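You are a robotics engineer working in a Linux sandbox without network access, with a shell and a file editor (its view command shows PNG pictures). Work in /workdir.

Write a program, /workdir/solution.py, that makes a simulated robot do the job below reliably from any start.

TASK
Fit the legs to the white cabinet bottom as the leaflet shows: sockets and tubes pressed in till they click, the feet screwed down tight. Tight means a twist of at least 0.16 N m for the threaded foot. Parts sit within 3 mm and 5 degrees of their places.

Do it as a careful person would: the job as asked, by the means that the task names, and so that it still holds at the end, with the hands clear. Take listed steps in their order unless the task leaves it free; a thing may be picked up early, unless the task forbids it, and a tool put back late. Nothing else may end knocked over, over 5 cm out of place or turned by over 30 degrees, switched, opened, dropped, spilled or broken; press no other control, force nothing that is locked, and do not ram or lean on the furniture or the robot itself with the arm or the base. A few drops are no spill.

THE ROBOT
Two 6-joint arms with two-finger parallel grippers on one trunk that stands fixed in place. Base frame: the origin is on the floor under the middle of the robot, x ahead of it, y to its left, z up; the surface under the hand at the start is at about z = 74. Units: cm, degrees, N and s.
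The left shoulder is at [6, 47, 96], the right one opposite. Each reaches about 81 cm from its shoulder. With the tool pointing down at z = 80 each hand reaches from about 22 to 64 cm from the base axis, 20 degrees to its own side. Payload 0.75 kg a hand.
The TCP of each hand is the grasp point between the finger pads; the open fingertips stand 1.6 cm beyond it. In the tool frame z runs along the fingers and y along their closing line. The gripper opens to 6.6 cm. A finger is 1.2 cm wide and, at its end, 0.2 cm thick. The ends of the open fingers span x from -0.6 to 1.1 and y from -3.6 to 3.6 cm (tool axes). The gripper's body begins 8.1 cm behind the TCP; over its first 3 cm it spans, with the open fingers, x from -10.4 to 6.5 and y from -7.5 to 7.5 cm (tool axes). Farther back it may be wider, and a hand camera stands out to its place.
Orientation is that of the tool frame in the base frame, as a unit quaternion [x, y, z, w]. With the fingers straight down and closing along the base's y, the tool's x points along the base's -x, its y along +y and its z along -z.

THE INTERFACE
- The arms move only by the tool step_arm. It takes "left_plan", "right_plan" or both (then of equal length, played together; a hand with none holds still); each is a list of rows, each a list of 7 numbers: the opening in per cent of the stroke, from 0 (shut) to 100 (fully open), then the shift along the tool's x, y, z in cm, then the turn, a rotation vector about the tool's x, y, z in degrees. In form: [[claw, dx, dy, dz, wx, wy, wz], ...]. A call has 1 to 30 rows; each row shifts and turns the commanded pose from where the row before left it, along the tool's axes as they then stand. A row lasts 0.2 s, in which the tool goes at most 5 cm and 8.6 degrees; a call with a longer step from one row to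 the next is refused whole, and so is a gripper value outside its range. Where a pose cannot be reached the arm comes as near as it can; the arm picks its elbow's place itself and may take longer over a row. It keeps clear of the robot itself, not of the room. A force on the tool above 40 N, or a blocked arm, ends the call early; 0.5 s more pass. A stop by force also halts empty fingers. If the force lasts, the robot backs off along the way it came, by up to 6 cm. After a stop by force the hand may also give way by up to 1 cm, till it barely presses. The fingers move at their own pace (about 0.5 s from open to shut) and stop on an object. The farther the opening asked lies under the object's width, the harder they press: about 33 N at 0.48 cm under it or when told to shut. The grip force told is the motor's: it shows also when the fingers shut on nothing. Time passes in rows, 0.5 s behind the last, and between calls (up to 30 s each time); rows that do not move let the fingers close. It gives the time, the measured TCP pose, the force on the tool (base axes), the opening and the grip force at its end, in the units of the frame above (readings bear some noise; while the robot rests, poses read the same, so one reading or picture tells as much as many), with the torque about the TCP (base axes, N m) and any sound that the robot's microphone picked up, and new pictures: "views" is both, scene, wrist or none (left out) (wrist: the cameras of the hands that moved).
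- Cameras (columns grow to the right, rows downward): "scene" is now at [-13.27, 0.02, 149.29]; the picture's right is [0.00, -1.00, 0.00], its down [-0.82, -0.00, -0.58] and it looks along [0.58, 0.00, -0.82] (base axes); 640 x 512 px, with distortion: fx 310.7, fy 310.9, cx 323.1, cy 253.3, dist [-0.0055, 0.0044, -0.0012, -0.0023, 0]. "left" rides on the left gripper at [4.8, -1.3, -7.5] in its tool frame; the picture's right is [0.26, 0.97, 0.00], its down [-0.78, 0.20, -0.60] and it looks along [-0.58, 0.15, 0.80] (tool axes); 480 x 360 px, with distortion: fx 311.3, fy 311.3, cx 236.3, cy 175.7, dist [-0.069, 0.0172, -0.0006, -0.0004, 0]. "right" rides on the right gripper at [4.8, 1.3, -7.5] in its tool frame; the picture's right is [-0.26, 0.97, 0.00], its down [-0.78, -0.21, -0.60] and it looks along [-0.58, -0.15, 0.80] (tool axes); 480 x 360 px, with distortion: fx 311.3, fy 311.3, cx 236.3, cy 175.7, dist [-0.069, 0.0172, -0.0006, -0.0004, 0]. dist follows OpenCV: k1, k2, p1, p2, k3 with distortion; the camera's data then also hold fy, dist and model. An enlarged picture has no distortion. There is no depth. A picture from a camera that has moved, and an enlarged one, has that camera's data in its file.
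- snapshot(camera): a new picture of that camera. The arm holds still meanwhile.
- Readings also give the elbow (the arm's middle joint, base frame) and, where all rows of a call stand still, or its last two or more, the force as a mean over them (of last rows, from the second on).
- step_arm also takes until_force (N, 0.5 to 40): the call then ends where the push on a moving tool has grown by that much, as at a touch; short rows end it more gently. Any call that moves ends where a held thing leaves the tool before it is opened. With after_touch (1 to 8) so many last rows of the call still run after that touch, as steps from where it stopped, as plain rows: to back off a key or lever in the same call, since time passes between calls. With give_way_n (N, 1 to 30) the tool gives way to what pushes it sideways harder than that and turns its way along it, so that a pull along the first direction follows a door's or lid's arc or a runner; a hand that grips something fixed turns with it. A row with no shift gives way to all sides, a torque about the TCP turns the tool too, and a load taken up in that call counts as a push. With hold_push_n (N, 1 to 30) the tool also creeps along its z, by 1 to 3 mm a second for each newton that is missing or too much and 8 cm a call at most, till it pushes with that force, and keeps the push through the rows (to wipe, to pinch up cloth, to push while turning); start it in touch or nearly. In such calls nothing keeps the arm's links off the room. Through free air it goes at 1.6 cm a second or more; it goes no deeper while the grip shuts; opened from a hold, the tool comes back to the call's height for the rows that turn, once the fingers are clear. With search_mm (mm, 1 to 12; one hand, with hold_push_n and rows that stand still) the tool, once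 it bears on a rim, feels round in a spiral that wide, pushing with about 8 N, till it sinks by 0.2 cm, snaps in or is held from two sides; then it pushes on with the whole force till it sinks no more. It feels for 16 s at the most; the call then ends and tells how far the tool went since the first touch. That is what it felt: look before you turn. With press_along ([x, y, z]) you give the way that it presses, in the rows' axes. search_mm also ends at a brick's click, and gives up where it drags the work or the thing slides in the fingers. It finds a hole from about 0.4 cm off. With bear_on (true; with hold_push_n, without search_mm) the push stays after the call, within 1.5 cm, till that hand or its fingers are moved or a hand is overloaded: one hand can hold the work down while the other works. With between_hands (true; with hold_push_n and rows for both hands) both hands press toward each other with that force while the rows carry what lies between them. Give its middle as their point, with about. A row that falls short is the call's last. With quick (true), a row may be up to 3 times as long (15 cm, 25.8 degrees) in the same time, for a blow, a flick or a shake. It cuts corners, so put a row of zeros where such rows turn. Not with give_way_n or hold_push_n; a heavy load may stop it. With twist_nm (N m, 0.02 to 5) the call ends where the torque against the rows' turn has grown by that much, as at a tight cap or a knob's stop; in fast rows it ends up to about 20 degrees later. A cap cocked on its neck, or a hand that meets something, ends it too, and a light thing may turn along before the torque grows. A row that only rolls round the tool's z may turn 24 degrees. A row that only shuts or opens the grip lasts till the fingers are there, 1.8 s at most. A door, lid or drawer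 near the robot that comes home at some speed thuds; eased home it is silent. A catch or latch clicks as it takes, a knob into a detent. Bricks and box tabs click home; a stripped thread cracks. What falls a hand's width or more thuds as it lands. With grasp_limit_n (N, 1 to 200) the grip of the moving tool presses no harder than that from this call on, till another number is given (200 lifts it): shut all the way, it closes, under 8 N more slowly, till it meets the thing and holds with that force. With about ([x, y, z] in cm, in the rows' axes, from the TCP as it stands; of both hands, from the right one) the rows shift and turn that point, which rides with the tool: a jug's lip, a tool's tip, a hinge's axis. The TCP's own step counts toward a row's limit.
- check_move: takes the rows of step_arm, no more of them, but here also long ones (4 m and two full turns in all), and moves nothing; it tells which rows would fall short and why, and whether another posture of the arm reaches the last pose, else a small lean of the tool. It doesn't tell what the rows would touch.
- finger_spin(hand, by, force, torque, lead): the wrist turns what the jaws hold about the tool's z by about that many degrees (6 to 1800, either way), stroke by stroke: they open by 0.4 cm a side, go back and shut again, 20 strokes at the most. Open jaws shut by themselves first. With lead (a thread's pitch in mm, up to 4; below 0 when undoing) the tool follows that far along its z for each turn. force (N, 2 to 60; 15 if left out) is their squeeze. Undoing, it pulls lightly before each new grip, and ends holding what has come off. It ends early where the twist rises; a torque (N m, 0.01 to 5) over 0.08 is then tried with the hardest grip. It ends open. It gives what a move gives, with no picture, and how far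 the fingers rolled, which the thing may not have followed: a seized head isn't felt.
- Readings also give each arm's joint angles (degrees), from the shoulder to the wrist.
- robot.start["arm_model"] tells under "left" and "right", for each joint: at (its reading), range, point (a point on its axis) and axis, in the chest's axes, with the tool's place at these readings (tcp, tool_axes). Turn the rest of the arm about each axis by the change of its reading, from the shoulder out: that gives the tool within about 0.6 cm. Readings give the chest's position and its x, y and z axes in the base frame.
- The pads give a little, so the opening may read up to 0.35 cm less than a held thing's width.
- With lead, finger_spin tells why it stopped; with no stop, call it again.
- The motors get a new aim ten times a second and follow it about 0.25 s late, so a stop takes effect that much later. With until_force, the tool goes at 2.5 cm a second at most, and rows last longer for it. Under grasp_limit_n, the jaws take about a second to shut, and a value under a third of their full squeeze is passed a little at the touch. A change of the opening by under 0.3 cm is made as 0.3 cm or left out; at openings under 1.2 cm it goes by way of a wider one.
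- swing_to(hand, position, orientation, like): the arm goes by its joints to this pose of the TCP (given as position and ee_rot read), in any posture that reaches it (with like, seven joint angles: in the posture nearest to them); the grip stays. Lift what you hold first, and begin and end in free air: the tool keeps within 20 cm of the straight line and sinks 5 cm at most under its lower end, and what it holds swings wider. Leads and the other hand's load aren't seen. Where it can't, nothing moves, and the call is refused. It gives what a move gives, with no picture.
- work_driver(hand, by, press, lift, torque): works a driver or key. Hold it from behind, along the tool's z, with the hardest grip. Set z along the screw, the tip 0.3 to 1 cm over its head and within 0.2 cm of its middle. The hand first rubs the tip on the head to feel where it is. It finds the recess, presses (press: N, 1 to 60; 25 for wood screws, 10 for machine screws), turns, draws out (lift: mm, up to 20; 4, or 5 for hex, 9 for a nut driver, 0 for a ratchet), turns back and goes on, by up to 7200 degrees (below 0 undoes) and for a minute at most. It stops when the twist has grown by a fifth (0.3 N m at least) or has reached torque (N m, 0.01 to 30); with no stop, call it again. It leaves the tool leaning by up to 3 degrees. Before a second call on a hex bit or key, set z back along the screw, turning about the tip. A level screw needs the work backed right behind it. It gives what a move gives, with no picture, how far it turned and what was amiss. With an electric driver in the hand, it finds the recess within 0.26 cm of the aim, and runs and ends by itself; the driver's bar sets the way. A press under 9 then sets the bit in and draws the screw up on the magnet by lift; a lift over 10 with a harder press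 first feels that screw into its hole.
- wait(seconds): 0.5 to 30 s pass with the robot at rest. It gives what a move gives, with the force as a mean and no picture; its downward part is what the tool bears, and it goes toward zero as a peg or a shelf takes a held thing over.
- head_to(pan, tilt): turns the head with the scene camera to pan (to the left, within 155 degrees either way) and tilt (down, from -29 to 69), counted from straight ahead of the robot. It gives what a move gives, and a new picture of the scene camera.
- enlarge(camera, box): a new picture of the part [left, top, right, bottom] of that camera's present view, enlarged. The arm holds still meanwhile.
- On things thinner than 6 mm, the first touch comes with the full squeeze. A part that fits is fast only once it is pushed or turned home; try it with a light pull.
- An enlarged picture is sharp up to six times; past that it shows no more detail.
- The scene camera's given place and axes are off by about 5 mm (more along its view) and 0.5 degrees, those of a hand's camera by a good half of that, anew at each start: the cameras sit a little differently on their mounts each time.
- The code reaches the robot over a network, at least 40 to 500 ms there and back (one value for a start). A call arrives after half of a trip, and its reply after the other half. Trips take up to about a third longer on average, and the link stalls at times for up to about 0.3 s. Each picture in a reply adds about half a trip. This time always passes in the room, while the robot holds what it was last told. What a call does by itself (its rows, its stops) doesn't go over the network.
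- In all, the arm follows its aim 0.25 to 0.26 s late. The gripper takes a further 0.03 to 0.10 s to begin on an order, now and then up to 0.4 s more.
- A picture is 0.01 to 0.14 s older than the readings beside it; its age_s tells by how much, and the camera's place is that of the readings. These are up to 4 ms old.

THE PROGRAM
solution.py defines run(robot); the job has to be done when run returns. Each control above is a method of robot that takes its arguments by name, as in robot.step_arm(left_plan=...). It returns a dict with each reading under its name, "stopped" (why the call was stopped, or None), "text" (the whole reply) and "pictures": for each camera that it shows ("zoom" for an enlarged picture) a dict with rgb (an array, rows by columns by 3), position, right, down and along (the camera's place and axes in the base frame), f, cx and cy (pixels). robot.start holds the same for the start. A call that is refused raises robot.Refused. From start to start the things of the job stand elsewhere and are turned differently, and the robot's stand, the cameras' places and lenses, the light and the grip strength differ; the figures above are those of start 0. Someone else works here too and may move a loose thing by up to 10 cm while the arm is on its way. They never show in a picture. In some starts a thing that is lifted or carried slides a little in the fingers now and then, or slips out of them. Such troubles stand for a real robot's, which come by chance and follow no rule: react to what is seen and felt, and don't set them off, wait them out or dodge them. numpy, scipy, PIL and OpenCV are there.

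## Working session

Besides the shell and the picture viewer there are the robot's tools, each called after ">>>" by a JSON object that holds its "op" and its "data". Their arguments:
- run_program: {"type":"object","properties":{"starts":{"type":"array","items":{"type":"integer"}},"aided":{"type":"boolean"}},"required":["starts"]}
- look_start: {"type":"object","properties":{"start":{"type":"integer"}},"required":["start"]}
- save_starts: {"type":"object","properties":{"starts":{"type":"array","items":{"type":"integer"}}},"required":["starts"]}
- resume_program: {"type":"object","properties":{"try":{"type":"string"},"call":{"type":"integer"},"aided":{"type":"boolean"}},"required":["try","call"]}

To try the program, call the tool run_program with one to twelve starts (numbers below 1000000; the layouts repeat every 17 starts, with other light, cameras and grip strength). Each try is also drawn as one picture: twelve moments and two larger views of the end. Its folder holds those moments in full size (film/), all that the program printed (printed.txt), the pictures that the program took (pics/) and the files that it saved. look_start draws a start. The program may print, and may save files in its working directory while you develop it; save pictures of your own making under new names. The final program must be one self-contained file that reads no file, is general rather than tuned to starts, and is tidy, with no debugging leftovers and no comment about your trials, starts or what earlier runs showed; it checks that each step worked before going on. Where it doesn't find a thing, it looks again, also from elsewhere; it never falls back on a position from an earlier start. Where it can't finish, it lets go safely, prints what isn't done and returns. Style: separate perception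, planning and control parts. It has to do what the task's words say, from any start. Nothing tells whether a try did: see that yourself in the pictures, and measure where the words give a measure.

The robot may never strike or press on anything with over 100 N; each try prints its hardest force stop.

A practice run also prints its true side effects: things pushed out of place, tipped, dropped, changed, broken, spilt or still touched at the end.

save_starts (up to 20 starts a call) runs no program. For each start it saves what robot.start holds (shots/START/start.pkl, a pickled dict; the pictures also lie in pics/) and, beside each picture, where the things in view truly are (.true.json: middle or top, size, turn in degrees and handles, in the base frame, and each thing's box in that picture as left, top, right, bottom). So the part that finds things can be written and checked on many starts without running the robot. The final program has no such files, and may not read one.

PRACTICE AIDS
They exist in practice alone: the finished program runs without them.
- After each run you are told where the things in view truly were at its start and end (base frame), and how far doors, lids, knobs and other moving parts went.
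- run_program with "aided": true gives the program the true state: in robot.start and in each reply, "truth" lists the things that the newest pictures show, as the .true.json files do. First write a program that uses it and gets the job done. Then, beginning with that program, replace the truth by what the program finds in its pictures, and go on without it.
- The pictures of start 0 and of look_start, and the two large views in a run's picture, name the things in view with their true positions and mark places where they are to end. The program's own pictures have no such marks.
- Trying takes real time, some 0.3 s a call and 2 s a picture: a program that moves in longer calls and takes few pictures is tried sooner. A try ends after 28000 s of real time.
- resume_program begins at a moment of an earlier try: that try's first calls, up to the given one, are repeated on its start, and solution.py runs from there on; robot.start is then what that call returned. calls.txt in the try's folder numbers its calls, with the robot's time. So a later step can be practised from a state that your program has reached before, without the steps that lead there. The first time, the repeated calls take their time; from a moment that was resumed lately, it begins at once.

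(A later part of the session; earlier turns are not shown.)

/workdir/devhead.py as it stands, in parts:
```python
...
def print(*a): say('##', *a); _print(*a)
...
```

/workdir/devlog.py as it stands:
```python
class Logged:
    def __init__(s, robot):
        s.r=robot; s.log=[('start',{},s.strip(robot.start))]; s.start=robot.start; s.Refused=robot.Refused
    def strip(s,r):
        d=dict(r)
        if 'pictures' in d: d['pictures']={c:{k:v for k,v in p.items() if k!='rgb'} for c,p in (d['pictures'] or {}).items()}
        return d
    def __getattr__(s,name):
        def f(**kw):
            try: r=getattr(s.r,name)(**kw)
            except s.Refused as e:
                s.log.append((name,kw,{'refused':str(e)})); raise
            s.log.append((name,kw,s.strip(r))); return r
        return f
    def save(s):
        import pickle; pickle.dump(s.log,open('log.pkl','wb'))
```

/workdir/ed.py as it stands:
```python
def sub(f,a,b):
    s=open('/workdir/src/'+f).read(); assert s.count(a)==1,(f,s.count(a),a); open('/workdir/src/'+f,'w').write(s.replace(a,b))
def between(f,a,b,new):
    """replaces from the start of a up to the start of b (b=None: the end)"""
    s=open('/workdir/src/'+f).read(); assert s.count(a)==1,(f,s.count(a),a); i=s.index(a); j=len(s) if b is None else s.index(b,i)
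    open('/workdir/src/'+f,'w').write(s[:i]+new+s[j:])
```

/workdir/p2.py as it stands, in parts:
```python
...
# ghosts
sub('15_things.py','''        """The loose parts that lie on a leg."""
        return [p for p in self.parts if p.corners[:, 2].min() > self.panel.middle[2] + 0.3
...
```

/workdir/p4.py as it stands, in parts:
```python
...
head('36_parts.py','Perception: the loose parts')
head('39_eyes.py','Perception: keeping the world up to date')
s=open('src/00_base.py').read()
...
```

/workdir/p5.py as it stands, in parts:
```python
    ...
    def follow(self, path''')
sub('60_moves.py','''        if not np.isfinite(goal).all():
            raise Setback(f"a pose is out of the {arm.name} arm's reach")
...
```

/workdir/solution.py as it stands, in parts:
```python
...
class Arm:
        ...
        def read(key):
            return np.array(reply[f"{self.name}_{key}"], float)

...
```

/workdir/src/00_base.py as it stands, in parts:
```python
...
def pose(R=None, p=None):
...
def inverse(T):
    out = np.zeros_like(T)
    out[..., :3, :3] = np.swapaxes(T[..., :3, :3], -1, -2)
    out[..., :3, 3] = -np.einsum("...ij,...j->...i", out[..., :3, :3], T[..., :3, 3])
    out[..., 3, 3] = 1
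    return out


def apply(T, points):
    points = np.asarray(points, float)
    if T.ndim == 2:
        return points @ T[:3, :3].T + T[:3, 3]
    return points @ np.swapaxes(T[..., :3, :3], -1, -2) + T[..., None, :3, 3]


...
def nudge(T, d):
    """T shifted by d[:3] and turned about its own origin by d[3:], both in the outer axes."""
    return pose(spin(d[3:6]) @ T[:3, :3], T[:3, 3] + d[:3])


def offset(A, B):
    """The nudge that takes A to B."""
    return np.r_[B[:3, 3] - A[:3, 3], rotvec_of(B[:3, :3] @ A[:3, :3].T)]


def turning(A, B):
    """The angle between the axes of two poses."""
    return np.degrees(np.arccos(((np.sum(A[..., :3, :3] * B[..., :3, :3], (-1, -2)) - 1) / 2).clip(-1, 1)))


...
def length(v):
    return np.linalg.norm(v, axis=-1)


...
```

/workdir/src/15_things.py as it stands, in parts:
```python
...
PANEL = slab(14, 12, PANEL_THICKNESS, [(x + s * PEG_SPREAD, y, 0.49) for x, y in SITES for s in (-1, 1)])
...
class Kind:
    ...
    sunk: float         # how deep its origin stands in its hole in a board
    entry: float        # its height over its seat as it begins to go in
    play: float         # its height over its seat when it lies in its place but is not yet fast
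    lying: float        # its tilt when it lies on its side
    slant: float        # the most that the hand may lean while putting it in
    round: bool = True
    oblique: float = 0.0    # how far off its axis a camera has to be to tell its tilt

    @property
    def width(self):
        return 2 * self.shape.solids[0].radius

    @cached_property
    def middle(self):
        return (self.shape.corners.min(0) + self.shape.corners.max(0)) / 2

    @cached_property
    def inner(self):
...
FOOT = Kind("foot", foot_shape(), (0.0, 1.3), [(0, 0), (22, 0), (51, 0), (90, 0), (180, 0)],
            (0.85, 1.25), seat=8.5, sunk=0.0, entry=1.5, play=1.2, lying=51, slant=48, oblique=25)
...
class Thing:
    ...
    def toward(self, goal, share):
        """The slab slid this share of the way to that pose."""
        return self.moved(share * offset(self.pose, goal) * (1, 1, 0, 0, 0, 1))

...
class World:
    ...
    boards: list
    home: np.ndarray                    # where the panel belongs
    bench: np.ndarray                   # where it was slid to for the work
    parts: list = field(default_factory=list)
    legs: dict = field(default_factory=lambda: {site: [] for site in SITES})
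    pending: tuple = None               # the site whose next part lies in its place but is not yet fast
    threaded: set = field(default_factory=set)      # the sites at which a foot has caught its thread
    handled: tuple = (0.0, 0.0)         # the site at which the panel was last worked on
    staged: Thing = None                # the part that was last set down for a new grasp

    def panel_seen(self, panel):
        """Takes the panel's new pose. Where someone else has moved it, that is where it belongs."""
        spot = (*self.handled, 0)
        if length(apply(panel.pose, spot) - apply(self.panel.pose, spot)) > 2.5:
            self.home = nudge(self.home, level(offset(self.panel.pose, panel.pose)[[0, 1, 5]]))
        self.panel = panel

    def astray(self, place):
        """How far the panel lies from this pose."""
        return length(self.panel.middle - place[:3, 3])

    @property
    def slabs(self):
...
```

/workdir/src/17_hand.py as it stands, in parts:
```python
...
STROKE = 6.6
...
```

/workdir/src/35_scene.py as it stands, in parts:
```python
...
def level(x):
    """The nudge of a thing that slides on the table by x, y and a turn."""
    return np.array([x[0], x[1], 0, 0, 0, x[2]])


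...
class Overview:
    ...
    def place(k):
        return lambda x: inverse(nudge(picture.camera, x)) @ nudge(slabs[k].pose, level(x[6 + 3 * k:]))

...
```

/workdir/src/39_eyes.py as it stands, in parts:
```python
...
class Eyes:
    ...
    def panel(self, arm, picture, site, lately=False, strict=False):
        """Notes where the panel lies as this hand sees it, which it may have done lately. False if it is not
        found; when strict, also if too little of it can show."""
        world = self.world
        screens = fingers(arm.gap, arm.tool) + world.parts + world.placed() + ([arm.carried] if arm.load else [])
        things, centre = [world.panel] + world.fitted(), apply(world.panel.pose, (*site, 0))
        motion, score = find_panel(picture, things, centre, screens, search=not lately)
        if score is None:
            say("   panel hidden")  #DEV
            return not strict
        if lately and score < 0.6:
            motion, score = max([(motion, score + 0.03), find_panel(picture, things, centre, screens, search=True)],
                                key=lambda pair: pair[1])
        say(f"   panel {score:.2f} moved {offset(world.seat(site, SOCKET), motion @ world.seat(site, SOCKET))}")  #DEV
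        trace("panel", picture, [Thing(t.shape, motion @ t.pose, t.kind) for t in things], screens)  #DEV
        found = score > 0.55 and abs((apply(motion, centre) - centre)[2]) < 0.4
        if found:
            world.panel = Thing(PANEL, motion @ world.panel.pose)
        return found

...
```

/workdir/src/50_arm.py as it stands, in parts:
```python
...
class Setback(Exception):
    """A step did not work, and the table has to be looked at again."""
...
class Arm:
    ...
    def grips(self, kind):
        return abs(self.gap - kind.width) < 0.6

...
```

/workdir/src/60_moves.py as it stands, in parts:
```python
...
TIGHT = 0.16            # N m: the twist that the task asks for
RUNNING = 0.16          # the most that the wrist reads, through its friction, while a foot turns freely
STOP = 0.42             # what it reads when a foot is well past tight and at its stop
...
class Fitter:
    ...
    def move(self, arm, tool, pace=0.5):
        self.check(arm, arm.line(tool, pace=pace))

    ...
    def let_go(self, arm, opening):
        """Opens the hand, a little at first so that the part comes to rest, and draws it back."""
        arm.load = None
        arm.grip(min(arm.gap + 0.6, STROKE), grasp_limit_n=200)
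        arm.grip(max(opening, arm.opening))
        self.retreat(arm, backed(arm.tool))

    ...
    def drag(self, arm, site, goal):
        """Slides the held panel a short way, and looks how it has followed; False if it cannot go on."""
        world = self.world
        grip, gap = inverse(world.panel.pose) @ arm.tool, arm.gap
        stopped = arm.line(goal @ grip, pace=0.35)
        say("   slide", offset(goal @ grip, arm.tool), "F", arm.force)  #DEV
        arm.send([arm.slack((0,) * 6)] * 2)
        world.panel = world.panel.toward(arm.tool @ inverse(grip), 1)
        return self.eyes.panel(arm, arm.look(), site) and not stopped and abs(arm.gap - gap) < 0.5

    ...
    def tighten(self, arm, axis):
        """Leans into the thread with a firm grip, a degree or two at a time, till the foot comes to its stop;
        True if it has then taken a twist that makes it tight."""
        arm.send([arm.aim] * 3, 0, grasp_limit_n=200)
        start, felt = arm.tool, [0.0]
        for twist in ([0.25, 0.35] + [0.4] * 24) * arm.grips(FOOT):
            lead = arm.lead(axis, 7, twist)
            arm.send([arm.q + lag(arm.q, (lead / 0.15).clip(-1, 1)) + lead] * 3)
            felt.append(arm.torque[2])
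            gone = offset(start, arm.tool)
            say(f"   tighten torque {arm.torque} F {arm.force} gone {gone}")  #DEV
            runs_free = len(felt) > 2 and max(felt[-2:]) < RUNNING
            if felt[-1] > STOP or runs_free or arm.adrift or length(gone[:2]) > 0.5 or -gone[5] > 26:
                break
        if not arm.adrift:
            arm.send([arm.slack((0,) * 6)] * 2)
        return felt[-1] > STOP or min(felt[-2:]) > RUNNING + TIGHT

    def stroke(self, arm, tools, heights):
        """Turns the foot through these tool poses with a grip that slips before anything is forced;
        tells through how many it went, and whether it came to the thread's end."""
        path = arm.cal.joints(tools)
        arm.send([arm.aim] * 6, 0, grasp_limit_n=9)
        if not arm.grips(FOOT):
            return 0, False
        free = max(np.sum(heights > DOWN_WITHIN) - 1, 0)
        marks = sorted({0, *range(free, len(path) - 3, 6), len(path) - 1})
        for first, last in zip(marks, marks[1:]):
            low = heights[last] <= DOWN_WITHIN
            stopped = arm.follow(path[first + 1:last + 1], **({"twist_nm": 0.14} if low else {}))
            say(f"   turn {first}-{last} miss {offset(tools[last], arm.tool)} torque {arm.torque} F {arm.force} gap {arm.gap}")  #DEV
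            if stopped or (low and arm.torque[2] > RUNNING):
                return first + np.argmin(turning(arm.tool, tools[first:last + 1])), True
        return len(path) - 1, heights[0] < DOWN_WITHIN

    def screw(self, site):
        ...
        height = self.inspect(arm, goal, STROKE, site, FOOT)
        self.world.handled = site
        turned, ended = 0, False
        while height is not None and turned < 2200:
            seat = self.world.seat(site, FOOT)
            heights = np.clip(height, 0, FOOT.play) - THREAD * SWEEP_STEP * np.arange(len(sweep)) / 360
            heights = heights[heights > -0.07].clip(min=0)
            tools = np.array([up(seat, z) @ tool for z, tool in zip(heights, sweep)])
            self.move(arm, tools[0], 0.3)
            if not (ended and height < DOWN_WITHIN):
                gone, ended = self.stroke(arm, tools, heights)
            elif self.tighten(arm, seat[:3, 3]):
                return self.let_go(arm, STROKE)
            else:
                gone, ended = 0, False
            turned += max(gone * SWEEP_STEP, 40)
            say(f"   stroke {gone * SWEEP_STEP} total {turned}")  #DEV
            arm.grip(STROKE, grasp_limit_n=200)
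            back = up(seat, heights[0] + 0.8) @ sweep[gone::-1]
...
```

```bash
cd /workdir; python3 - <<'E'
from ed import *
sub('15_things.py','''    staged: Thing = None ''','''    jolted: bool = False                # whether a hand may have moved the panel since it was last seen
    staged: Thing = None ''')
between('15_things.py','    def panel_seen(self, panel):','    @property\n    def slabs','''    def panel_seen(self, panel):
        """Takes the panel's new pose. Where someone else has moved it, that is where it belongs."""
        spot = (*self.handled, 0)
        if not self.jolted and length(apply(panel.pose, spot) - apply(self.panel.pose, spot)) > 2.5:
            self.home = nudge(self.home, level(offset(self.panel.pose, panel.pose)[[0, 1, 5]]))
        self.panel, self.jolted = panel, False

    def astray(self, place):
        """How far the panel lies from this pose, where six degrees count as a centimetre."""
        return max(length(self.panel.middle - place[:3, 3]), turning(self.panel.pose, place) / 6)

''')
sub('39_eyes.py','''            world.panel = Thing(PANEL, motion @ world.panel.pose)
''','''            world.panel, world.jolted = Thing(PANEL, motion @ world.panel.pose), False
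''')
sub('60_moves.py','''        world.panel = world.panel.toward(arm.tool @ inverse(grip), 1)
''','''        world.panel, world.jolted = world.panel.toward(arm.tool @ inverse(grip), 1), True
''')
sub('60_moves.py','''        return felt[-1] > STOP or min(felt[-2:]) > RUNNING + TIGHT
''','''        return arm.grips(FOOT) and (felt[-1] > STOP or min(felt[-2:]) > RUNNING + TIGHT)
''')
sub('60_moves.py','''            if stopped or (low and arm.torque[2] > RUNNING):
''','''            if stopped and not (low and arm.grips(FOOT)):
                self.let_go(arm, STROKE)
                raise Setback(f"the foot could not be turned on: {stopped}")
            if stopped or (low and arm.torque[2] > RUNNING):
''')
sub('60_moves.py','''            self.move(arm, tools[0], 0.3)
''','''            self.move(arm, tools[0], 0.3)
            self.world.jolted = True
''')
E
grep -n "World(" *.py src/*.py; grep -n "def say" -A8 devhead.py devlog.py | head -30; cat build.py; cat t2.py
```

```text
an11.py:12:O=Overview(tiles); pn=O.panel(); B=O.boards(); W=World(O.table([pn]+B),O.leaflet(pn),pn,B,pn.pose)
dev.py:72:    W=World(Table(e),[Thing(Shape([Block(l)]),np.eye(4)) for l in lf],Thing(PANEL,P),[Thing(BOARD,b) for b in B],P,P,[part(KINDS[k],T) for k,T in parts])
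solution.py:1295:                self.world = World(table, leaflet, panel, boards, home=panel.pose, bench=panel.pose)
src/39_eyes.py:42:                self.world = World(table, leaflet, panel, boards, home=panel.pose, bench=panel.pose)
devhead.py:7:def say(*a):
devhead.py-8-    if DEV['robot']: DEV.setdefault('out', open('dev.txt', 'a')).write(f"{len(DEV['robot'].log)-1:4d} {now():6.0f} " + ' '.join(map(str, a)) + '\n'); DEV['out'].flush()
devhead.py-9-_print = print
devhead.py-10-def print(*a): say('##', *a); _print(*a)
devhead.py-11-def setback():
devhead.py-12-    DEV['setbacks'] += 1
devhead.py-13-    if DEV['setbacks'] > MAX_SETBACKS: raise SystemExit('too many setbacks')
devhead.py-14-def trace(label, picture=None, things=(), screens=(), **data):
devhead.py-15-    if not DEV['robot']: return
"""python3 build.py            : the plain solution.py from src/
python3 build.py dev N [files] : with logging, giving up after N setbacks"""
import glob,sys
parts=[open(f).read() for f in sorted(glob.glob('/workdir/src/[0-9]*.py'))]
text='\n\n\n'.join(p.strip('\n') for p in parts)+'\n'
if len(sys.argv)>1:
    text+=f'\nMAX_SETBACKS={sys.argv[2]}\n'+open('/workdir/devlog.py').read()+'\n'+''.join(open(f).read()+'\n' for f in sys.argv[3:])+open('/workdir/devhead.py').read()
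else:
    text=''.join(l for l in text.splitlines(True) if not l.rstrip().endswith('#DEV'))
open('/workdir/solution.py','w').write(text)
from dev import *
import multiprocessing as mp
class Fit_:
    """stands in for the fitter: slides the panel at once"""
    def __init__(s,W,PL): s.W,s.PL,s.s=W,PL,''
    def take_hold(s,site,kind):
        pk=s.PL.top_hold(kind,site); pk.arm.q=pk.arm.cal.joints(pk.tool); return pk
    def let_go(s,*a): pass
    def slide_panel(s,arm,site,places):
        W=s.W; P0=W.panel.pose; goal=next((T for T in places if s.PL.can_slide(arm,arm.tool,T)),P0)
        riders=[p for p in W.parts if p not in W.beside()]
        W.panel=Thing(PANEL,goal); W.bench=goal
        for p in riders: W.parts[W.parts.index(p)]=part(p.kind,goal@inverse(P0)@p.pose)
        s.s+=f" <{offset(P0,goal)[[0,1,5]].round(1)} home {offset(W.home,goal)[[0,1,5]].round(1)}> "
def one(d):
    W,arms=offline(d); PL=Planner(W,arms); t0=time.time()
    J=Job.__new__(Job); J.world,J.planner,J.arms=W,PL,arms; F=J.fitter=Fit_(W,PL)
    W.parts=[p for k in KINDS for p in W.loose(k)[:4]]
    counts,setbacks=defaultdict(Counter),0
    while True:
        tried=counts[len(W.fitted())]
        step=next((step for step,most in J.choices(setbacks>2) if tried[step]<most),None)
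        if step is None: break
        tried[step]+=1
        if step[0].__name__=='shift_panel': F.s+='S'; step[0](*step[1:]); setbacks=0; continue
        if step[0].__name__!='bring': F.s+=step[0].__name__; break
        kind=step[1]; site=J.next_site(kind); R=J.next_route(kind,site); pk=R.pick
        if not np.isfinite(pk.cost):
            F.s+='INF '; setbacks+=1
            if tried[step]>7: break
            continue
        setbacks=0
        pk.arm.q=pk.arm.cal.joints(pk.tool)
        if pk.roll.any(): F.s+=f'R{length(pk.roll):.1f}'+('!' if PL.straddle(pk.arm,pk.thing) is None else '')
        W.parts.remove(pk.thing)
        pl=PL.best_place(pk.arm,kind,inverse(pk.grasp),R.targets); T=pl.pose
        F.s+=f"{pk.arm.name[0]}{pk.cost:.0f}"+('n' if pk.opening<openings(kind)[0] else '')
        if kind is FOOT: F.s+=f"v{angle(apply(pk.grasp@pk.arm.cal.mount(),(0,0,0))-(0,0,1.5),UP):.0f}"
        if pl.target.site:
            W.legs[site].append(kind)
            if len(W.fitted())==1:
                pk.arm.q=pk.arm.cal.joints(T@pk.grasp); F.slide_panel(pk.arm,site,PL.working_places())
            if kind is FOOT:
                a,sw=PL.strokes(W.seat(site,FOOT)); F.s+=f"[{5*len(sw)},{lean(sw[0]):.0f}]"
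            F.s+=' '
        else:
            W.staged=part(kind,T); W.parts.append(W.staged); F.s+=('L' if W.staged.tilt>5 else 'U')+('p' if W.panel.covers(W.staged.middle) else '')
    print(int(d[-2:])%17,round(time.time()-t0),'OK' if len(W.fitted())==12 else 'FAILED',F.s,flush=True)
with mp.Pool(2) as P: P.map(one,[RUNS[17+int(a)] for a in sys.argv[1:] or range(17)],1)
```

```bash
cd /workdir; sed -i 's|F.s+=f"\[{5\*len(sw)},{lean(sw\[0\]):.0f}\]"|F.s+=f"[{5*len(sw)},{lean(sw[0]):.0f} r{PL.reach(W.panel.pose,site).min():.0f} m{W.table.inside(W.panel.middle):.0f}]"|' t2.py; OMP_NUM_THREADS=1 python3 t2.py | sort -n > v/t2_m1.txt; python3 - <<'E'
import re
for l in open('/workdir/v/t2_m1.txt'):
    print(l.split()[0],l.split()[2],' '.join(re.findall(r'<.*?>|\[\d+,\d+ r.*?\]',l)))
E
```

```text
0 OK <[-10.   0.   0.] home [-10.   0.   0.]> [310,0 r58 m11] [310,0 r57 m11] [310,0 r48 m11] <[9. 0. 0.] home [-1.  0.  0.]> [310,0 r52 m20]
1 OK <[-9.  0.  8.] home [-9.  0.  8.]> <[0. 3. 0.] home [-9.  3.  8.]> [310,0 r54 m12] [310,0 r54 m12] [305,0 r47 m12] <[ 8. -3. -8.] home [-1.  0.  0.]> [310,0 r45 m20]
2 OK <[-10.    4.5   0. ] home [-10.    4.5   0. ]> <[-2. -9.  0.] home [-12.   -4.5   0. ]> <[ 0.  -1.5  0. ] home [-12.  -6.   0.]> [165,8 r59 m9] [310,0 r54 m9] [310,0 r43 m9] <[10.  5.  0.] home [-2. -1.  0.]> [170,8 r59 m19]
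3 OK <[-6.  0.  0.] home [-6.  0.  0.]> [310,0 r57 m13] [310,0 r55 m13] [310,0 r44 m13] <[5. 0. 0.] home [-1.  0.  0.]> [310,0 r49 m18]
4 OK <[-9.  0.  0.] home [-9.  0.  0.]> [305,0 r57 m12] [310,0 r52 m12] [310,0 r49 m12] <[8. 0. 0.] home [-1.  0.  0.]> [310,0 r46 m20]
5 OK <[-10.   0.   0.] home [-10.   0.   0.]> <[0. 3. 0.] home [-10.   3.   0.]> <[-2.  -1.5  0. ] home [-12.    1.5   0. ]> [115,8 r60 m9] [150,8 r60 m9] [305,0 r48 m9] <[11.  -1.5  0. ] home [-1.  0.  0.]> [310,0 r56 m20]
6 OK <[-6. -3.  8.] home [-6. -3.  8.]> <[-2.  0.  0.] home [-8. -3.  8.]> [90,25 r65 m11] [305,0 r57 m11] [300,0 r52 m11] <[ 7.  3. -8.] home [-1.  0.  0.]> [305,0 r49 m18]
7 OK <[-9.  -1.5  8. ] home [-9.  -1.5  8. ]> <[ 0.  -1.5  0. ] home [-9. -3.  8.]> <[0.  7.5 0. ] home [-9.   4.5  8. ]> [305,0 r56 m12] [310,0 r51 m12] [310,0 r49 m12] <[ 8.  -4.5 -8. ] home [-1.  0.  0.]> [310,0 r41 m20]
8 OK <[-10.   0.   0.] home [-10.   0.   0.]> [310,0 r54 m11] [300,0 r54 m11] [305,0 r44 m11] <[9. 0. 0.] home [-1.  0.  0.]> [310,0 r50 m20]
9 OK <[-10.    4.5   0. ] home [-10.    4.5   0. ]> [310,0 r57 m11] [310,0 r50 m11] [310,0 r48 m11] <[ 9.  -4.5  0. ] home [-1.  0.  0.]> [310,0 r42 m20]
10 OK <[-8.  -1.5 -8. ] home [-8.  -1.5 -8. ]> <[-3. -3. -8.] home [-11.   -4.5 -16. ]> [150,8 r60 m10] [310,0 r59 m10] [310,0 r48 m10] <[10.   4.5 16. ] home [-1.  0.  0.]> [310,0 r50 m20]
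11 OK <[-10.   0.   0.] home [-10.   0.   0.]> [310,0 r54 m11] [300,0 r53 m11] [310,0 r45 m11] <[9. 0. 0.] home [-1.  0.  0.]> [310,0 r49 m20]
12 OK <[-9.  0.  0.] home [-9.  0.  0.]> <[-2.  6.  0.] home [-11.   6.   0.]> [310,0 r59 m9] [310,0 r52 m9] [305,0 r49 m9] <[10. -6.  0.] home [-1.  0.  0.]> [310,0 r45 m19]
13 OK <[-8.  -1.5  8. ] home [-8.  -1.5  8. ]> <[-1.   4.5  0. ] home [-9.  3.  8.]> [310,0 r56 m11] [305,0 r49 m11] [310,0 r43 m11] <[ 8. -3. -8.] home [-1.  0.  0.]> [310,0 r41 m19]
14 OK <[0. 0. 0.] home [0. 0. 0.]> <[-9.  0.  0.] home [-9.  0.  0.]> <[0. 3. 0.] home [-9.  3.  0.]> [305,0 r55 m12] [310,0 r53 m12] [310,0 r45 m12] <[ 8. -3.  0.] home [-1.  0.  0.]> [310,0 r46 m20]
15 OK <[-10.   0.   0.] home [-10.   0.   0.]> <[1.  4.5 8. ] home [-9.   4.5  8. ]> <[-3.   1.5 -8. ] home [-12.   6.  -0.]> [310,0 r59 m9] [310,0 r53 m9] [305,0 r49 m9] <[11. -6.  0.] home [-1.  0.  0.]> [310,0 r46 m20]
16 OK <[-13.   0.   0.] home [-13.   0.   0.]> <[0.  1.5 0. ] home [-13.    1.5   0. ]> <[-2. -6.  0.] home [-15.   -4.5   0. ]> [310,0 r55 m11] [300,0 r55 m11] [310,0 r44 m11] <[14.   4.5  0. ] home [-1.  0.  0.]> [310,0 r57 m25]
```

```bash
cd /workdir; python3 build.py; python3 lint.py; python3 build.py dev 16; python3 -c "import ast;ast.parse(open('solution.py').read())"
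```

```text
undefined set()
2656 lines
```

>>> {"op": "run_program", "data": {"starts": [135,131,125,121]}}

```text
start 135: the program ran to its end; ended at 1937 s after 863 calls; force stops 0; side effects: none; picture: runs/037_start135/film.png
truly, at the start (base frame, cm): drilled cabinet bottom middle [50.5, 5.3, 74.9], turned 177.0 degrees; leg socket middle [57.6, 48.2, 76.0], turned -166.0 degrees; leg socket middle [47.5, 27.6, 77.4], turned -76.0 degrees; leg socket middle [31.5, 43.4, 75.8], turned -87.0 degrees; leg socket middle [61.3, 22.5, 75.8], turned -149.0 degrees; leg tube middle [54.0, 39.0, 78.9], turned -76.0 degrees; leg tube middle [44.5, -11.8, 75.8], turned 78.0 degrees; leg tube middle [42.2, 44.8, 75.8], turned -4.0 degrees; leg tube middle [57.0, -29.0, 78.9], turned -91.0 degrees; threaded foot middle [48.4, -37.0, 75.5], turned 20.0 degrees; threaded foot middle [57.6, -19.6, 76.6], turned -152.0 degrees; threaded foot middle [39.7, -19.0, 76.6], turned -91.0 degrees; threaded foot middle [40.9, -37.2, 75.8], turned 136.0 degrees; foot board middle [48.6, -24.3, 75.3], turned -91.0 degrees; socket board middle [46.8, 32.6, 75.3], turned -76.0 degrees
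truly, at the end (base frame, cm): drilled cabinet bottom middle [48.1, 6.1, 74.9], turned 180.0 degrees; leg socket middle [39.2, 13.9, 76.6], turned 180.0 degrees; leg socket middle [57.1, -1.7, 76.6], turned -180.0 degrees; leg socket middle [57.2, 13.9, 76.6], turned -1.0 degrees; leg socket middle [39.1, -1.7, 76.6], turned 180.0 degrees; leg tube middle [57.2, 13.9, 80.3], turned -107.0 degrees; leg tube middle [39.2, 13.9, 80.3], turned 151.0 degrees; leg tube middle [39.1, -1.7, 80.3], turned 39.0 degrees; leg tube middle [57.1, -1.7, 80.3], turned 169.0 degrees; threaded foot middle [39.1, -1.7, 84.3], turned 99.0 degrees; threaded foot middle [39.2, 13.9, 84.3], turned -115.0 degrees; threaded foot middle [57.2, 13.9, 84.3], turned -72.0 degrees; threaded foot middle [57.1, -1.7, 84.3], turned -148.0 degrees; socket board middle [46.8, 32.7, 75.3], turned -76.0 degrees
socket 1 is fast
socket 2 is fast
socket 3 is fast
socket 4 is fast
tube 1 is fast
tube 2 is fast
tube 3 is fast
tube 4 is fast
foot 1 is fast
foot 2 is fast
foot 3 is fast
foot 4 is fast
all four legs are fitted
real 7559 sim 1935.3

start 131: the program ran to its end; ended at 2025 s after 995 calls; force stops 0; side effects: none; picture: runs/037_start131/film.png
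truly, at the start (base frame, cm): drilled cabinet bottom middle [50.0, -10.1, 74.9], turned -91.0 degrees; leg socket middle [61.2, 34.4, 76.6], turned -78.0 degrees; leg socket middle [60.8, 8.0, 75.8], turned 180.0 degrees; leg socket middle [49.7, 35.0, 75.8], turned -169.0 degrees; leg socket middle [35.6, 25.4, 75.8], turned 89.0 degrees; leg tube middle [50.9, 7.9, 75.8], turned -6.0 degrees; leg tube middle [57.9, -55.3, 75.8], turned -177.0 degrees; leg tube middle [59.5, 16.5, 78.9], turned -90.0 degrees; leg tube middle [64.4, -52.9, 75.8], turned -155.0 degrees; threaded foot middle [50.5, -35.9, 76.6], turned -90.0 degrees; threaded foot middle [67.0, -44.8, 75.8], turned -97.0 degrees; threaded foot middle [44.1, -54.6, 75.5], turned -97.0 degrees; threaded foot middle [51.9, -28.0, 75.8], turned -106.0 degrees; foot board middle [51.0, -41.0, 75.3], turned -90.0 degrees; socket board middle [51.0, 21.0, 75.3], turned -90.0 degrees
truly, at the end (base frame, cm): drilled cabinet bottom middle [48.1, -9.4, 74.9], turned -87.0 degrees; leg socket middle [39.8, -0.8, 76.6], turned -87.0 degrees; leg socket middle [40.8, -18.8, 76.6], turned -87.0 degrees; leg socket middle [56.3, -17.9, 76.6], turned 93.0 degrees; leg socket middle [55.4, 0.0, 76.6], turned -87.0 degrees; leg tube middle [55.4, 0.0, 80.3], turned 148.0 degrees; leg tube middle [40.8, -18.8, 80.3], turned 138.0 degrees; leg tube middle [56.3, -17.9, 80.3], turned -137.0 degrees; leg tube middle [39.8, -0.8, 80.3], turned 141.0 degrees; threaded foot middle [55.4, 0.0, 84.3], turned 9.0 degrees; threaded foot middle [39.8, -0.8, 84.3], turned 27.0 degrees; threaded foot middle [40.8, -18.8, 84.3], turned -53.0 degrees; threaded foot middle [56.3, -17.9, 84.3], turned -75.0 degrees; foot board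 middle [51.0, -41.0, 75.3], turned -90.0 degrees
socket 1 is fast
socket 2 is fast
socket 3 is fast
socket 4 is fast
tube 1 is fast
tube 2 is fast
tube 3 is fast
tube 4 is fast
a pose is out of the left arm's reach
a pose is out of the left arm's reach
foot 1 is fast
foot 2 is fast
foot 3 is fast
foot 4 is fast
all four legs are fitted
real 7839 sim 2024.5

start 125: the program ran to its end; ended at 2145 s after 1077 calls; force stops 0; side effects: none; picture: runs/037_start125/film.png
truly, at the start (base frame, cm): drilled cabinet bottom middle [54.4, -9.8, 74.9], turned -4.0 degrees; leg socket middle [58.6, 41.9, 76.3], turned 1.0 degrees; leg socket middle [60.6, 12.3, 75.8], turned 4.0 degrees; leg socket middle [44.4, 38.8, 75.8], turned 1.0 degrees; leg socket middle [67.7, 11.4, 75.8], turned 137.0 degrees; leg tube middle [46.2, 13.3, 75.9], turned -70.0 degrees; leg tube middle [59.8, -48.9, 75.8], turned -9.0 degrees; leg tube middle [64.5, 21.5, 78.9], turned -90.0 degrees; leg tube middle [64.5, -40.5, 78.9], turned -90.0 degrees; threaded foot middle [55.5, -30.9, 76.6], turned -90.0 degrees; threaded foot middle [55.5, -41.1, 76.6], turned -90.0 degrees; threaded foot middle [43.0, -48.6, 75.5], turned 65.0 degrees; threaded foot middle [47.0, -41.1, 76.6], turned -90.0 degrees; foot board middle [56.0, -36.0, 75.3], turned -90.0 degrees
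truly, at the end (base frame, cm): drilled cabinet bottom middle [52.7, -9.8, 74.9], turned -4.0 degrees; leg socket middle [61.2, -18.1, 76.6], turned -3.0 degrees; leg socket middle [62.2, -2.5, 76.6], turned -4.0 degrees; leg socket middle [44.2, -1.4, 76.6], turned 176.0 degrees; leg socket middle [43.3, -17.0, 76.6], turned 177.0 degrees; leg tube middle [43.3, -17.0, 80.3], turned -34.0 degrees; leg tube middle [44.2, -1.4, 80.3], turned 109.0 degrees; leg tube middle [61.2, -18.1, 80.3], turned -112.0 degrees; leg tube middle [62.2, -2.5, 80.3], turned -84.0 degrees; threaded foot middle [61.2, -18.1, 84.3], turned -75.0 degrees; threaded foot middle [44.2, -1.4, 84.3], turned -39.0 degrees; threaded foot middle [43.3, -17.0, 84.3], turned 108.0 degrees; threaded foot middle [62.2, -2.5, 84.3], turned 45.0 degrees; foot board middle [56.0, -36.2, 75.3], turned -90.0 degrees
socket 1 is fast
socket 2 is fast
socket 3 is fast
socket 4 is fast
tube 1 is fast
tube 2 is fast
tube 3 is fast
tube 4 is fast
the foot did not go in
the foot is not in its place
foot 1 is fast
foot 2 is fast
foot 3 is fast
foot 4 is fast
all four legs are fitted
real 8449 sim 2144.9

start 121: the program ran to its end; ended at 1815 s after 1000 calls; force stops 0; side effects: none; picture: runs/037_start121/film.png
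truly, at the start (base frame, cm): drilled cabinet bottom middle [51.0, 10.0, 74.9], turned -90.0 degrees; leg socket middle [56.6, 55.8, 75.8], turned 65.0 degrees; leg socket middle [50.5, 35.9, 77.4], turned -90.0 degrees; leg socket middle [42.0, 46.1, 77.4], turned -90.0 degrees; leg socket middle [44.6, 54.2, 76.0], turned 6.0 degrees; leg tube middle [59.5, 45.5, 78.9], turned -90.0 degrees; leg tube middle [48.6, -8.1, 75.8], turned 0.0 degrees; leg tube middle [63.3, 28.2, 75.8], turned -14.0 degrees; leg tube middle [59.5, -25.5, 78.9], turned -90.0 degrees; threaded foot middle [51.9, -33.6, 75.5], turned 89.0 degrees; threaded foot middle [58.6, -34.3, 75.5], turned 173.0 degrees; threaded foot middle [60.0, -9.0, 75.8], turned -122.0 degrees; threaded foot middle [42.0, -26.1, 76.6], turned -90.0 degrees; foot board middle [51.0, -21.0, 75.3], turned -90.0 degrees; socket board middle [51.0, 41.0, 75.3], turned -90.0 degrees
truly, at the end (base frame, cm): drilled cabinet bottom middle [49.3, 10.3, 74.9], turned -91.0 degrees; leg socket middle [57.3, 19.2, 76.6], turned -91.0 degrees; leg socket middle [57.0, 1.2, 76.6], turned -91.0 degrees; leg socket middle [41.7, 19.5, 76.6], turned 89.0 degrees; leg socket middle [41.4, 1.5, 76.6], turned -91.0 degrees; leg tube middle [57.0, 1.2, 80.3], turned -171.0 degrees; leg tube middle [41.7, 19.5, 80.3], turned -67.0 degrees; leg tube middle [57.3, 19.2, 80.3], turned -125.0 degrees; leg tube middle [41.4, 1.5, 80.3], turned -80.0 degrees; threaded foot middle [57.0, 1.2, 84.3], turned 161.0 degrees; threaded foot middle [41.7, 19.5, 84.3], turned 152.0 degrees; threaded foot middle [41.4, 1.5, 84.3], turned -95.0 degrees; threaded foot middle [57.3, 19.2, 84.3], turned -113.0 degrees; socket board middle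 [51.0, 41.0, 75.3], turned -90.0 degrees
socket 1 is fast
socket 2 is fast
socket 3 is fast
socket 4 is fast
tube 1 is fast
tube 2 is fast
tube 3 is fast
tube 4 is fast
foot 1 is fast
foot 2 is fast
foot 3 is fast
the foot did not go in
foot 4 is fast
all four legs are fitted
real 7256 sim 1814.3
```

```bash
cd /workdir; grep -n -B14 -A12 "out of the left" runs/037_start131/dev.txt | cut -c1-170 | head -90
```

```text
364- 606   1189    panel 0.69 moved [ 0.05 -0.05 -0.01 -0.   -0.   -0.11]
365- 606   1189    height 0.69 miss [-0.01 -0.04  0.87] tilt 0.8 upright True
366- 609   1199    turn 0-24 miss [ 0.03  0.09 -0.38  0.37  0.06  0.23] torque [-0.1  -0.4   0.05] F [-15.6  14.2  -0.1] gap 4.9
367- 609   1199    stroke 120 total 480
368- 613   1206    panel 0.69 moved [ 0.09 -0.    0.01  0.01  0.   -0.2 ]
369- 613   1206    height 0.72 miss [-0.01 -0.05  0.72] tilt 0.7 upright True
370- 616   1215    turn 0-24 miss [ 0.1  -0.04  0.65 -0.67 -0.31  0.54] torque [-0.09 -0.05  0.1 ] F [-14.6  12.7   2.8] gap 4.87
371- 616   1215    stroke 120 total 600
372- 620   1222    panel 0.65 moved [ 0.27 -0.17  0.02  0.    0.   -0.2 ]
373- 620   1222    height 0.70 miss [-0.04 -0.07  0.58] tilt 0.2 upright True
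374- 623   1232    turn 0-24 miss [-0.1   0.27 -0.97  0.87  0.51  0.44] torque [ 0.   -0.2   0.08] F [-18.2  17.2   0.2] gap 4.87
375- 623   1232    stroke 120 total 720
376- 627   1239    panel 0.63 moved [ 0.28 -0.18  0.09  0.06  0.04 -0.93]
377- 627   1239    height 0.72 miss [ 0.02 -0.09  0.36] tilt 0.4 upright True
378: 629   1244 ## a pose is out of the left arm's reach
379- 638   1256    slab 1.82 moved [-0.62  0.9  -0.05 -0.06  0.04  1.15]
380- 642   1277    panel 0.73 moved [ 0.2  -0.19  0.01  0.05  0.04  0.48]
381- 642   1277    height 0.69 miss [ 0.02 -0.02  0.39] tilt 0.3 upright True
382- 645   1288    turn 0-26 miss [-0.05  0.05 -0.67  0.62  0.38  0.13] torque [-0.12 -0.3   0.1 ] F [-12.5  11.6   0.2] gap 4.9
383- 645   1288    stroke 130 total 130
384- 649   1296    panel 0.78 moved [ 0.16 -0.08 -0.01  0.03  0.05 -0.52]
385- 649   1296    height 0.70 miss [ 0.03 -0.    0.23] tilt 0.2 upright True
386- 652   1301    turn 0-5 miss [-0.19  0.11  0.26  0.2   0.24  0.04] torque [0.36 0.07 0.07] F [ 11.8 -16.3   0.7] gap 4.9
387- 653   1303    turn 5-11 miss [-0.05  0.11 -0.02  0.19  0.05  0.  ] torque [ 0.44 -0.07  0.06] F [ 11.8 -14.3   0.5] gap 4.9
388- 654   1305    turn 11-17 miss [-0.02  0.1   0.04  0.21 -0.05  0.22] torque [-0.1  -0.2   0.03] F [-13.9  13.9  -0.3] gap 4.9
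389- 655   1307    turn 17-23 miss [ 0.    0.07  0.04  0.17 -0.05  0.25] torque [-0.04 -0.19  0.06] F [-17.4  16.3  -0.3] gap 4.9
390- 656   1308    turn 23-26 miss [-0.15  0.19 -0.82  1.04  0.67  0.4 ] torque [0.09 0.07 0.1 ] F [-15.9  14.1  -0.3] gap 4.9
391- 656   1308    stroke 130 total 260
392- 660   1315    panel 0.63 moved [ 0.23 -0.09  0.01 -0.03 -0.02  0.01]
393- 660   1315    height 0.71 miss [-0.03 -0.05  0.11] tilt 0.6 upright True
394- 663   1322    turn 0-6 miss [-0.27  0.24  0.4   0.19  0.2   0.21] torque [ 0.22 -0.02  0.07] F [-5.   6.5 -6.6] gap 4.87
395- 664   1324    turn 6-12 miss [ 0.02  0.07  0.38  0.03 -0.06  0.25] torque [0.25 0.13 0.08] F [ 10.3 -11.5   1.1] gap 4.87
396- 665   1327    turn 12-18 miss [ 0.12  0.06  0.39 -0.53  0.07  0.71] torque [-0.09 -0.23  0.21] F [-14.7  15.6   2.7] gap 4.87
397- 665   1327    stroke 90 total 350
398: 666   1328 ## a pose is out of the left arm's reach
399- 672   1336    slab 1.81 moved [-0.13  0.21 -0.01 -0.05 -0.07 -1.61]
400- 675   1358    panel 0.72 moved [ 0.12 -0.14  0.01  0.02  0.01 -0.17]
401- 675   1358    height 0.65 miss [ 0.01 -0.   -0.01] tilt 0.6 upright True
402- 678   1366    ! None stopped in row 6 (left hand): the torque grew by the amount asked; the commanded pose is now the measured one
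403- 678   1366    turn 0-6 miss [-0.19  0.33 -1.05  0.85  1.12 14.96] torque [-0.21 -0.12 -0.35] F [-13.9  18.3  -0.3] gap 4.69
404- 678   1366    stroke 15 total 40
405- 682   1371    panel hidden
406- 682   1371    height 0.68 miss [ 0.26  0.19 -0.03] tilt 0.8 upright True
407- 685   1375    tighten torque [0.2  0.11 0.38] F [ 13.  -10.2  15.9] gone [-0.05  0.07 -0.01 -0.12  0.6  -0.38]
408- 686   1376    tighten torque [0.03 0.02 0.37] F [ 15.1 -12.6  15.5] gone [-0.05  0.07 -0.01 -0.12  0.73 -0.89]
409- 687   1378    tighten torque [0.03 0.01 0.36] F [ 13.8 -10.7  14.8] gone [-0.04  0.08 -0.01 -0.09  0.88 -1.38]
410- 688   1379    tighten torque [-0.03 -0.03  0.44] F [ 12.6 -10.2  14.3] gone [-0.02  0.07 -0.01 -0.11  1.06 -2.17]
```

```bash
cd /workdir; grep -B22 -A32 "did not go in" runs/037_start125/dev.txt | cut -c1-150; echo; echo =======; grep -B40 -A16 "did not go in" runs/037_start121/dev.txt | cut -c1-150
```

```text
 533   1057    slide [ 0.65 -0.39 -0.01 -0.12 -0.53  1.27] F [ 8.1  4.2 -2. ]
 535   1059    panel 0.78 moved [-0.03 -0.02  0.06 -0.08 -0.02  1.41]
 536   1061    slide [ 0.53 -0.25  0.03 -0.16 -0.57  1.32] F [11.4 11.2 -3.4]
 538   1062    panel 0.77 moved [-0.04  0.01  0.01  0.04  0.01  2.01]
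 538   1062    goal [-0.93 -0.24 -0.01  0.16 -0.12 -3.42]
 539   1064    slide [ 0.37 -0.17 -0.04 -0.08 -0.42  1.87] F [10.4  8.7  0.5]
 541   1066    panel 0.75 moved [-0.04 -0.01 -0.04 -0.03 -0.08  0.52]
 549   1076    slab 1.83 moved [ 0.04 -0.01  0.01  0.19 -0.03 -0.08]
 552   1076    slab 1.83 moved [-0.  0.  0.  0.  0.  0.]
 552   1076 foot at [ 46.57 -41.13  76.7 ] tilt 0 to (-9.0, -7.8) by right cost 10.4
 555   1105    part 0.73 at [ 46.58 -41.17  76.62] tilt 0 off [ 0.01 -0.04 -0.08]
 555   1105    pick cost 11.3 lean 20 roll [0. 0. 0.] opening 6.6
 557   1109    at grasp [ 0.05  0.12 -0.02  0.2  -0.    0.04] F [3.2 0.5 3.4]
 560   1112    held 0.69 gap 4.84 moved [ 0.02  0.02 -0.1  -0.16 -0.41 -0.15]
 565   1125    held 0.61 gap 4.84 moved [ 0.02  0.   -0.02  0.24  0.74  0.24]
 565   1125    panel 0.79 moved [-0.02 -0.    0.    0.04 -0.07  0.04]
 565   1125    place (-9.0, -7.8) cost 3.4
 568   1129    held 0.61 gap 4.84 moved [ 0.11  0.04 -0.11  1.81  2.92  1.58]
 568   1129    panel 0.79 moved [ 0.    0.01 -0.03  0.02  0.04  0.12]
 569   1131      down [ 0.01 -0.12  2.56] bias [-0.    0.07 -0.15]
 570   1132      down [-0.02 -0.13  2.55] bias [ 0.01  0.15 -0.3 ]
 571   1133      down [-0.01 -0.12  2.54] bias [ 0.01  0.22 -0.45]
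 572   1134 ## the foot did not go in
 576   1141    held 0.62 gap 4.84 moved [ 0.02 -0.   -0.01  0.92  0.57  0.7 ]
 578   1143    put [ 0.13  0.21  0.29  0.41 -0.54 -0.23] F [-4.2 -5.1  6.4]
 587   1157    slab 1.78 moved [-0.01  0.01  0.04 -0.06  0.03 -0.16]
 590   1184    panel hidden
 590   1184    height 0.17 miss [ 0.01 -0.01  1.48] tilt 0.8 upright True
 591   1185    part 0.31 at [54.31 -4.38 86.78] tilt 90 off [-0.89  0.26  0.98]
 592   1192 ## the foot is not in its place
 597   1198    slab 1.78 moved [ 0.  0.  0.  0.  0. -0.]
 597   1198 foot at [ 42.11 -11.78  77.31] tilt 1 to (-9.0, -7.8) by right cost 8.2
 599   1221    part 0.69 at [ 42.06 -11.83  77.36] tilt 1 off [-0.05 -0.04  0.05]
 599   1221    pick cost 8.1 lean 29 roll [0. 0. 0.] opening 6.6
 601   1225    at grasp [ 0.1  -0.1  -0.09 -0.2  -0.1   0.16] F [2.9 1.5 3.2]
 604   1229    held 0.75 gap 4.84 moved [-0.18  0.02 -0.08 -0.16 -0.64  0.24]
 608   1236    held 0.76 gap 4.82 moved [ 0.   -0.    0.02  0.04 -0.   -0.05]
 608   1236    panel 0.70 moved [-0.02  0.04 -0.01 -0.    0.    0.  ]
 608   1236    place (-9.0, -7.8) cost 5.8
 611   1238    held 0.75 gap 4.82 moved [-0.   -0.    0.    0.01 -0.   -0.02]
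 611   1238    panel 0.77 moved [ 0.03  0.03 -0.02  0.04 -0.02  0.  ]
 612   1240      down [ 0.01 -0.18  2.12] bias [-0.01  0.11  0.1 ]
 613   1240      down [0.   0.06 1.67] bias [-0.01  0.07  0.17]
 614   1242      down [-0.06  0.09  1.63] bias [0.03 0.02 0.12]
 614   1242    near [-0.06  0.09  1.63]
 615   1242    probe [-0.05  0.05  1.19] F [7.1 5.3 6.3]
 615   1242    in [-0.05  0.05  1.19] F [7.1 5.3 6.3]
 616   1243    panel 0.81 moved [-0.01  0.08 -0.01 -0.01 -0.01 -0.  ]
 622   1252    panel hidden
 622   1252    height 0.72 miss [0.06 0.02 1.19] tilt 0.1 upright True
 625   1260    turn 0-15 miss [ 0.02 -0.19 -0.37 -0.01  0.38 -0.08] torque [ 0.19 -0.12  0.14] F [-12.5 -16.4  -4.1] gap 4.9
 625   1260    stroke 75 total 75
 629   1266    panel hidden
 629   1266    height 0.71 miss [0.21 0.13 1.1 ] tilt 0.3 upright True
 632   1274    turn 0-15 miss [ 0.03 -0.19 -0.5  -0.2   0.46 -0.23] torque [ 0.4  -0.11  0.18] F [-16.  -19.3   0. ] gap 4.87

=======
 866   1575      down [0.02 0.04 1.66] bias [ 0.02 -0.03  0.07]
 866   1575    near [0.09 0.17 1.66]
 867   1576    probe [ 0.11 -0.    1.4 ] F [ 0.2 -1.3 15.2]
 870   1579    held 0.63 gap 4.84 moved [-0.01  0.    0.01  0.24  0.84  0.1 ]
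 870   1579    panel 0.80 moved [-0.01  0.03  0.01  0.    0.    0.01]
 871   1580      down [ 0.05 -0.17  2.2 ] bias [-0.01  0.07 -0.06]
 872   1581      down [-0.08  0.08  1.73] bias [0.03 0.02 0.  ]
 873   1582      down [-0.02  0.1   1.56] bias [ 0.05 -0.04  0.04]
 873   1582    near [-0.17  0.1   1.56]
 874   1583    probe [ 0.06 -0.02  1.39] F [ 0.1  0.2 10.2]
 877   1586    held 0.65 gap 4.84 moved [ 0.01  0.    0.   -0.11 -1.08 -0.02]
 877   1586    panel 0.79 moved [-0.01 -0.01 -0.   -0.    0.   -0.  ]
 878   1587      down [0.08 0.   2.13] bias [ 0.   -0.04 -0.02]
 879   1588      down [0.04 0.02 1.81] bias [-0.02 -0.05 -0.03]
 880   1589      down [ 0.02 -0.02  1.57] bias [-0.04 -0.03  0.  ]
 880   1589    near [ 0.09 -0.15  1.57]
 881   1590    probe [ 0.08 -0.07  1.38] F [-2.5  2.7 12.8]
 884   1593    held 0.64 gap 4.84 moved [ 0.02 -0.   -0.02  0.06  1.91 -0.04]
 884   1593    panel 0.81 moved [-0.02 -0.02  0.   -0.   -0.    0.09]
 885   1594      down [-0.08 -0.01  2.16] bias [ 0.01 -0.03  0.  ]
 886   1595      down [ 0.11 -0.2   2.03] bias [-0.05  0.09 -0.13]
 887   1596      down [-0.16  0.21  1.62] bias [ 0.04 -0.03  0.01]
 887   1596    near [0.1  0.36 1.62]
 888   1597    probe [0.31 0.2  1.55] F [-13.9  10.8   9.4]
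 891   1600    held 0.64 gap 4.84 moved [ 0.02 -0.01 -0.02 -0.16 -0.57 -0.06]
 891   1600    panel 0.79 moved [-0.01 -0.01 -0.    0.   -0.    0.04]
 892   1602      down [0.06 0.01 2.08] bias [ 0.01 -0.04  0.04]
 893   1602      down [-0.07 -0.    1.74] bias [ 0.05 -0.04  0.05]
 894   1603      down [-0.04 -0.03  1.68] bias [ 0.07 -0.02 -0.01]
 895   1604      down [-0.01 -0.01  1.68] bias [ 0.08 -0.02 -0.08]
 896   1605      down [ 0.21 -0.05  1.48] bias [-0.05  0.02 -0.04]
 896   1605    near [-0.05  0.1   1.48]
 897   1606    probe [ 0.05 -0.    1.42] F [ 4.2 -2.9 14.8]
 900   1609    held 0.64 gap 4.84 moved [-0.01  0.01  0.03 -0.09 -0.86 -0.01]
 900   1609    panel 0.79 moved [-0.03  0.02  0.   -0.    0.    0.02]
 901   1610      down [-0.06  0.04  1.95] bias [-0.01 -0.    0.06]
 902   1611      down [ 0.15 -0.17  1.81] bias [-0.1   0.1  -0.01]
 903   1612      down [-0.13  0.1   1.61] bias [-0.03  0.03  0.03]
 903   1612    near [-0.13 -0.2   1.61]
 904   1614    probe [ 0.   -0.28  1.38] F [-2.   2.5  9. ]
 905   1615 ## the foot did not go in
 909   1620    held 0.63 gap 4.84 moved [-0.03  0.    0.03  0.95  0.38  0.53]
 911   1623    put [-0.03 -0.14  0.13 -0.36 -0.19  0.07] F [ 5.5 -4.6  9.9]
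 921   1637    slab 1.68 moved [-0.01 -0.03 -0.01 -0.02  0.07 -0.09]
 921   1637 foot at [52.11 10.   77.3 ] tilt 0 to (9.0, 7.8) by left cost 0.7
 924   1656    part 0.66 at [51.99  9.99 77.39] tilt 1 off [-0.11 -0.    0.09]
 924   1656    pick cost 0.9 lean 9 roll [0. 0. 0.] opening 6.6
 926   1660    at grasp [-0.08 -0.01 -0.01  0.08  0.1   0.12] F [-12.1  10.9   2.3]
 929   1664    held 0.75 gap 4.84 moved [-0.09  0.01  0.1  -0.07 -0.78  0.03]
 931   1667    held 0.74 gap 4.84 moved [-0.    0.    0.    0.02 -0.05 -0.01]
 931   1667    panel 0.83 moved [-0.02  0.02  0.04 -0.03  0.07 -0.03]
 931   1667    place (9.0, 7.8) cost 0.3
 934   1670    held 0.68 gap 4.84 moved [ 0.    0.   -0.01 -0.18 -0.08  0.08]
 934   1670    panel 0.75 moved [ 0.01 -0.    0.   -0.02  0.08  0.01]
 935   1671      down [-0.11  0.08  2.22] bias [ 0.06 -0.05  0.01]
 936   1672      down [-0.05  0.05  1.84] bias [ 0.09 -0.08  0.01]
 937   1673      down [ 0.22 -0.07  1.74] bias [-0.04 -0.04 -0.05]
```

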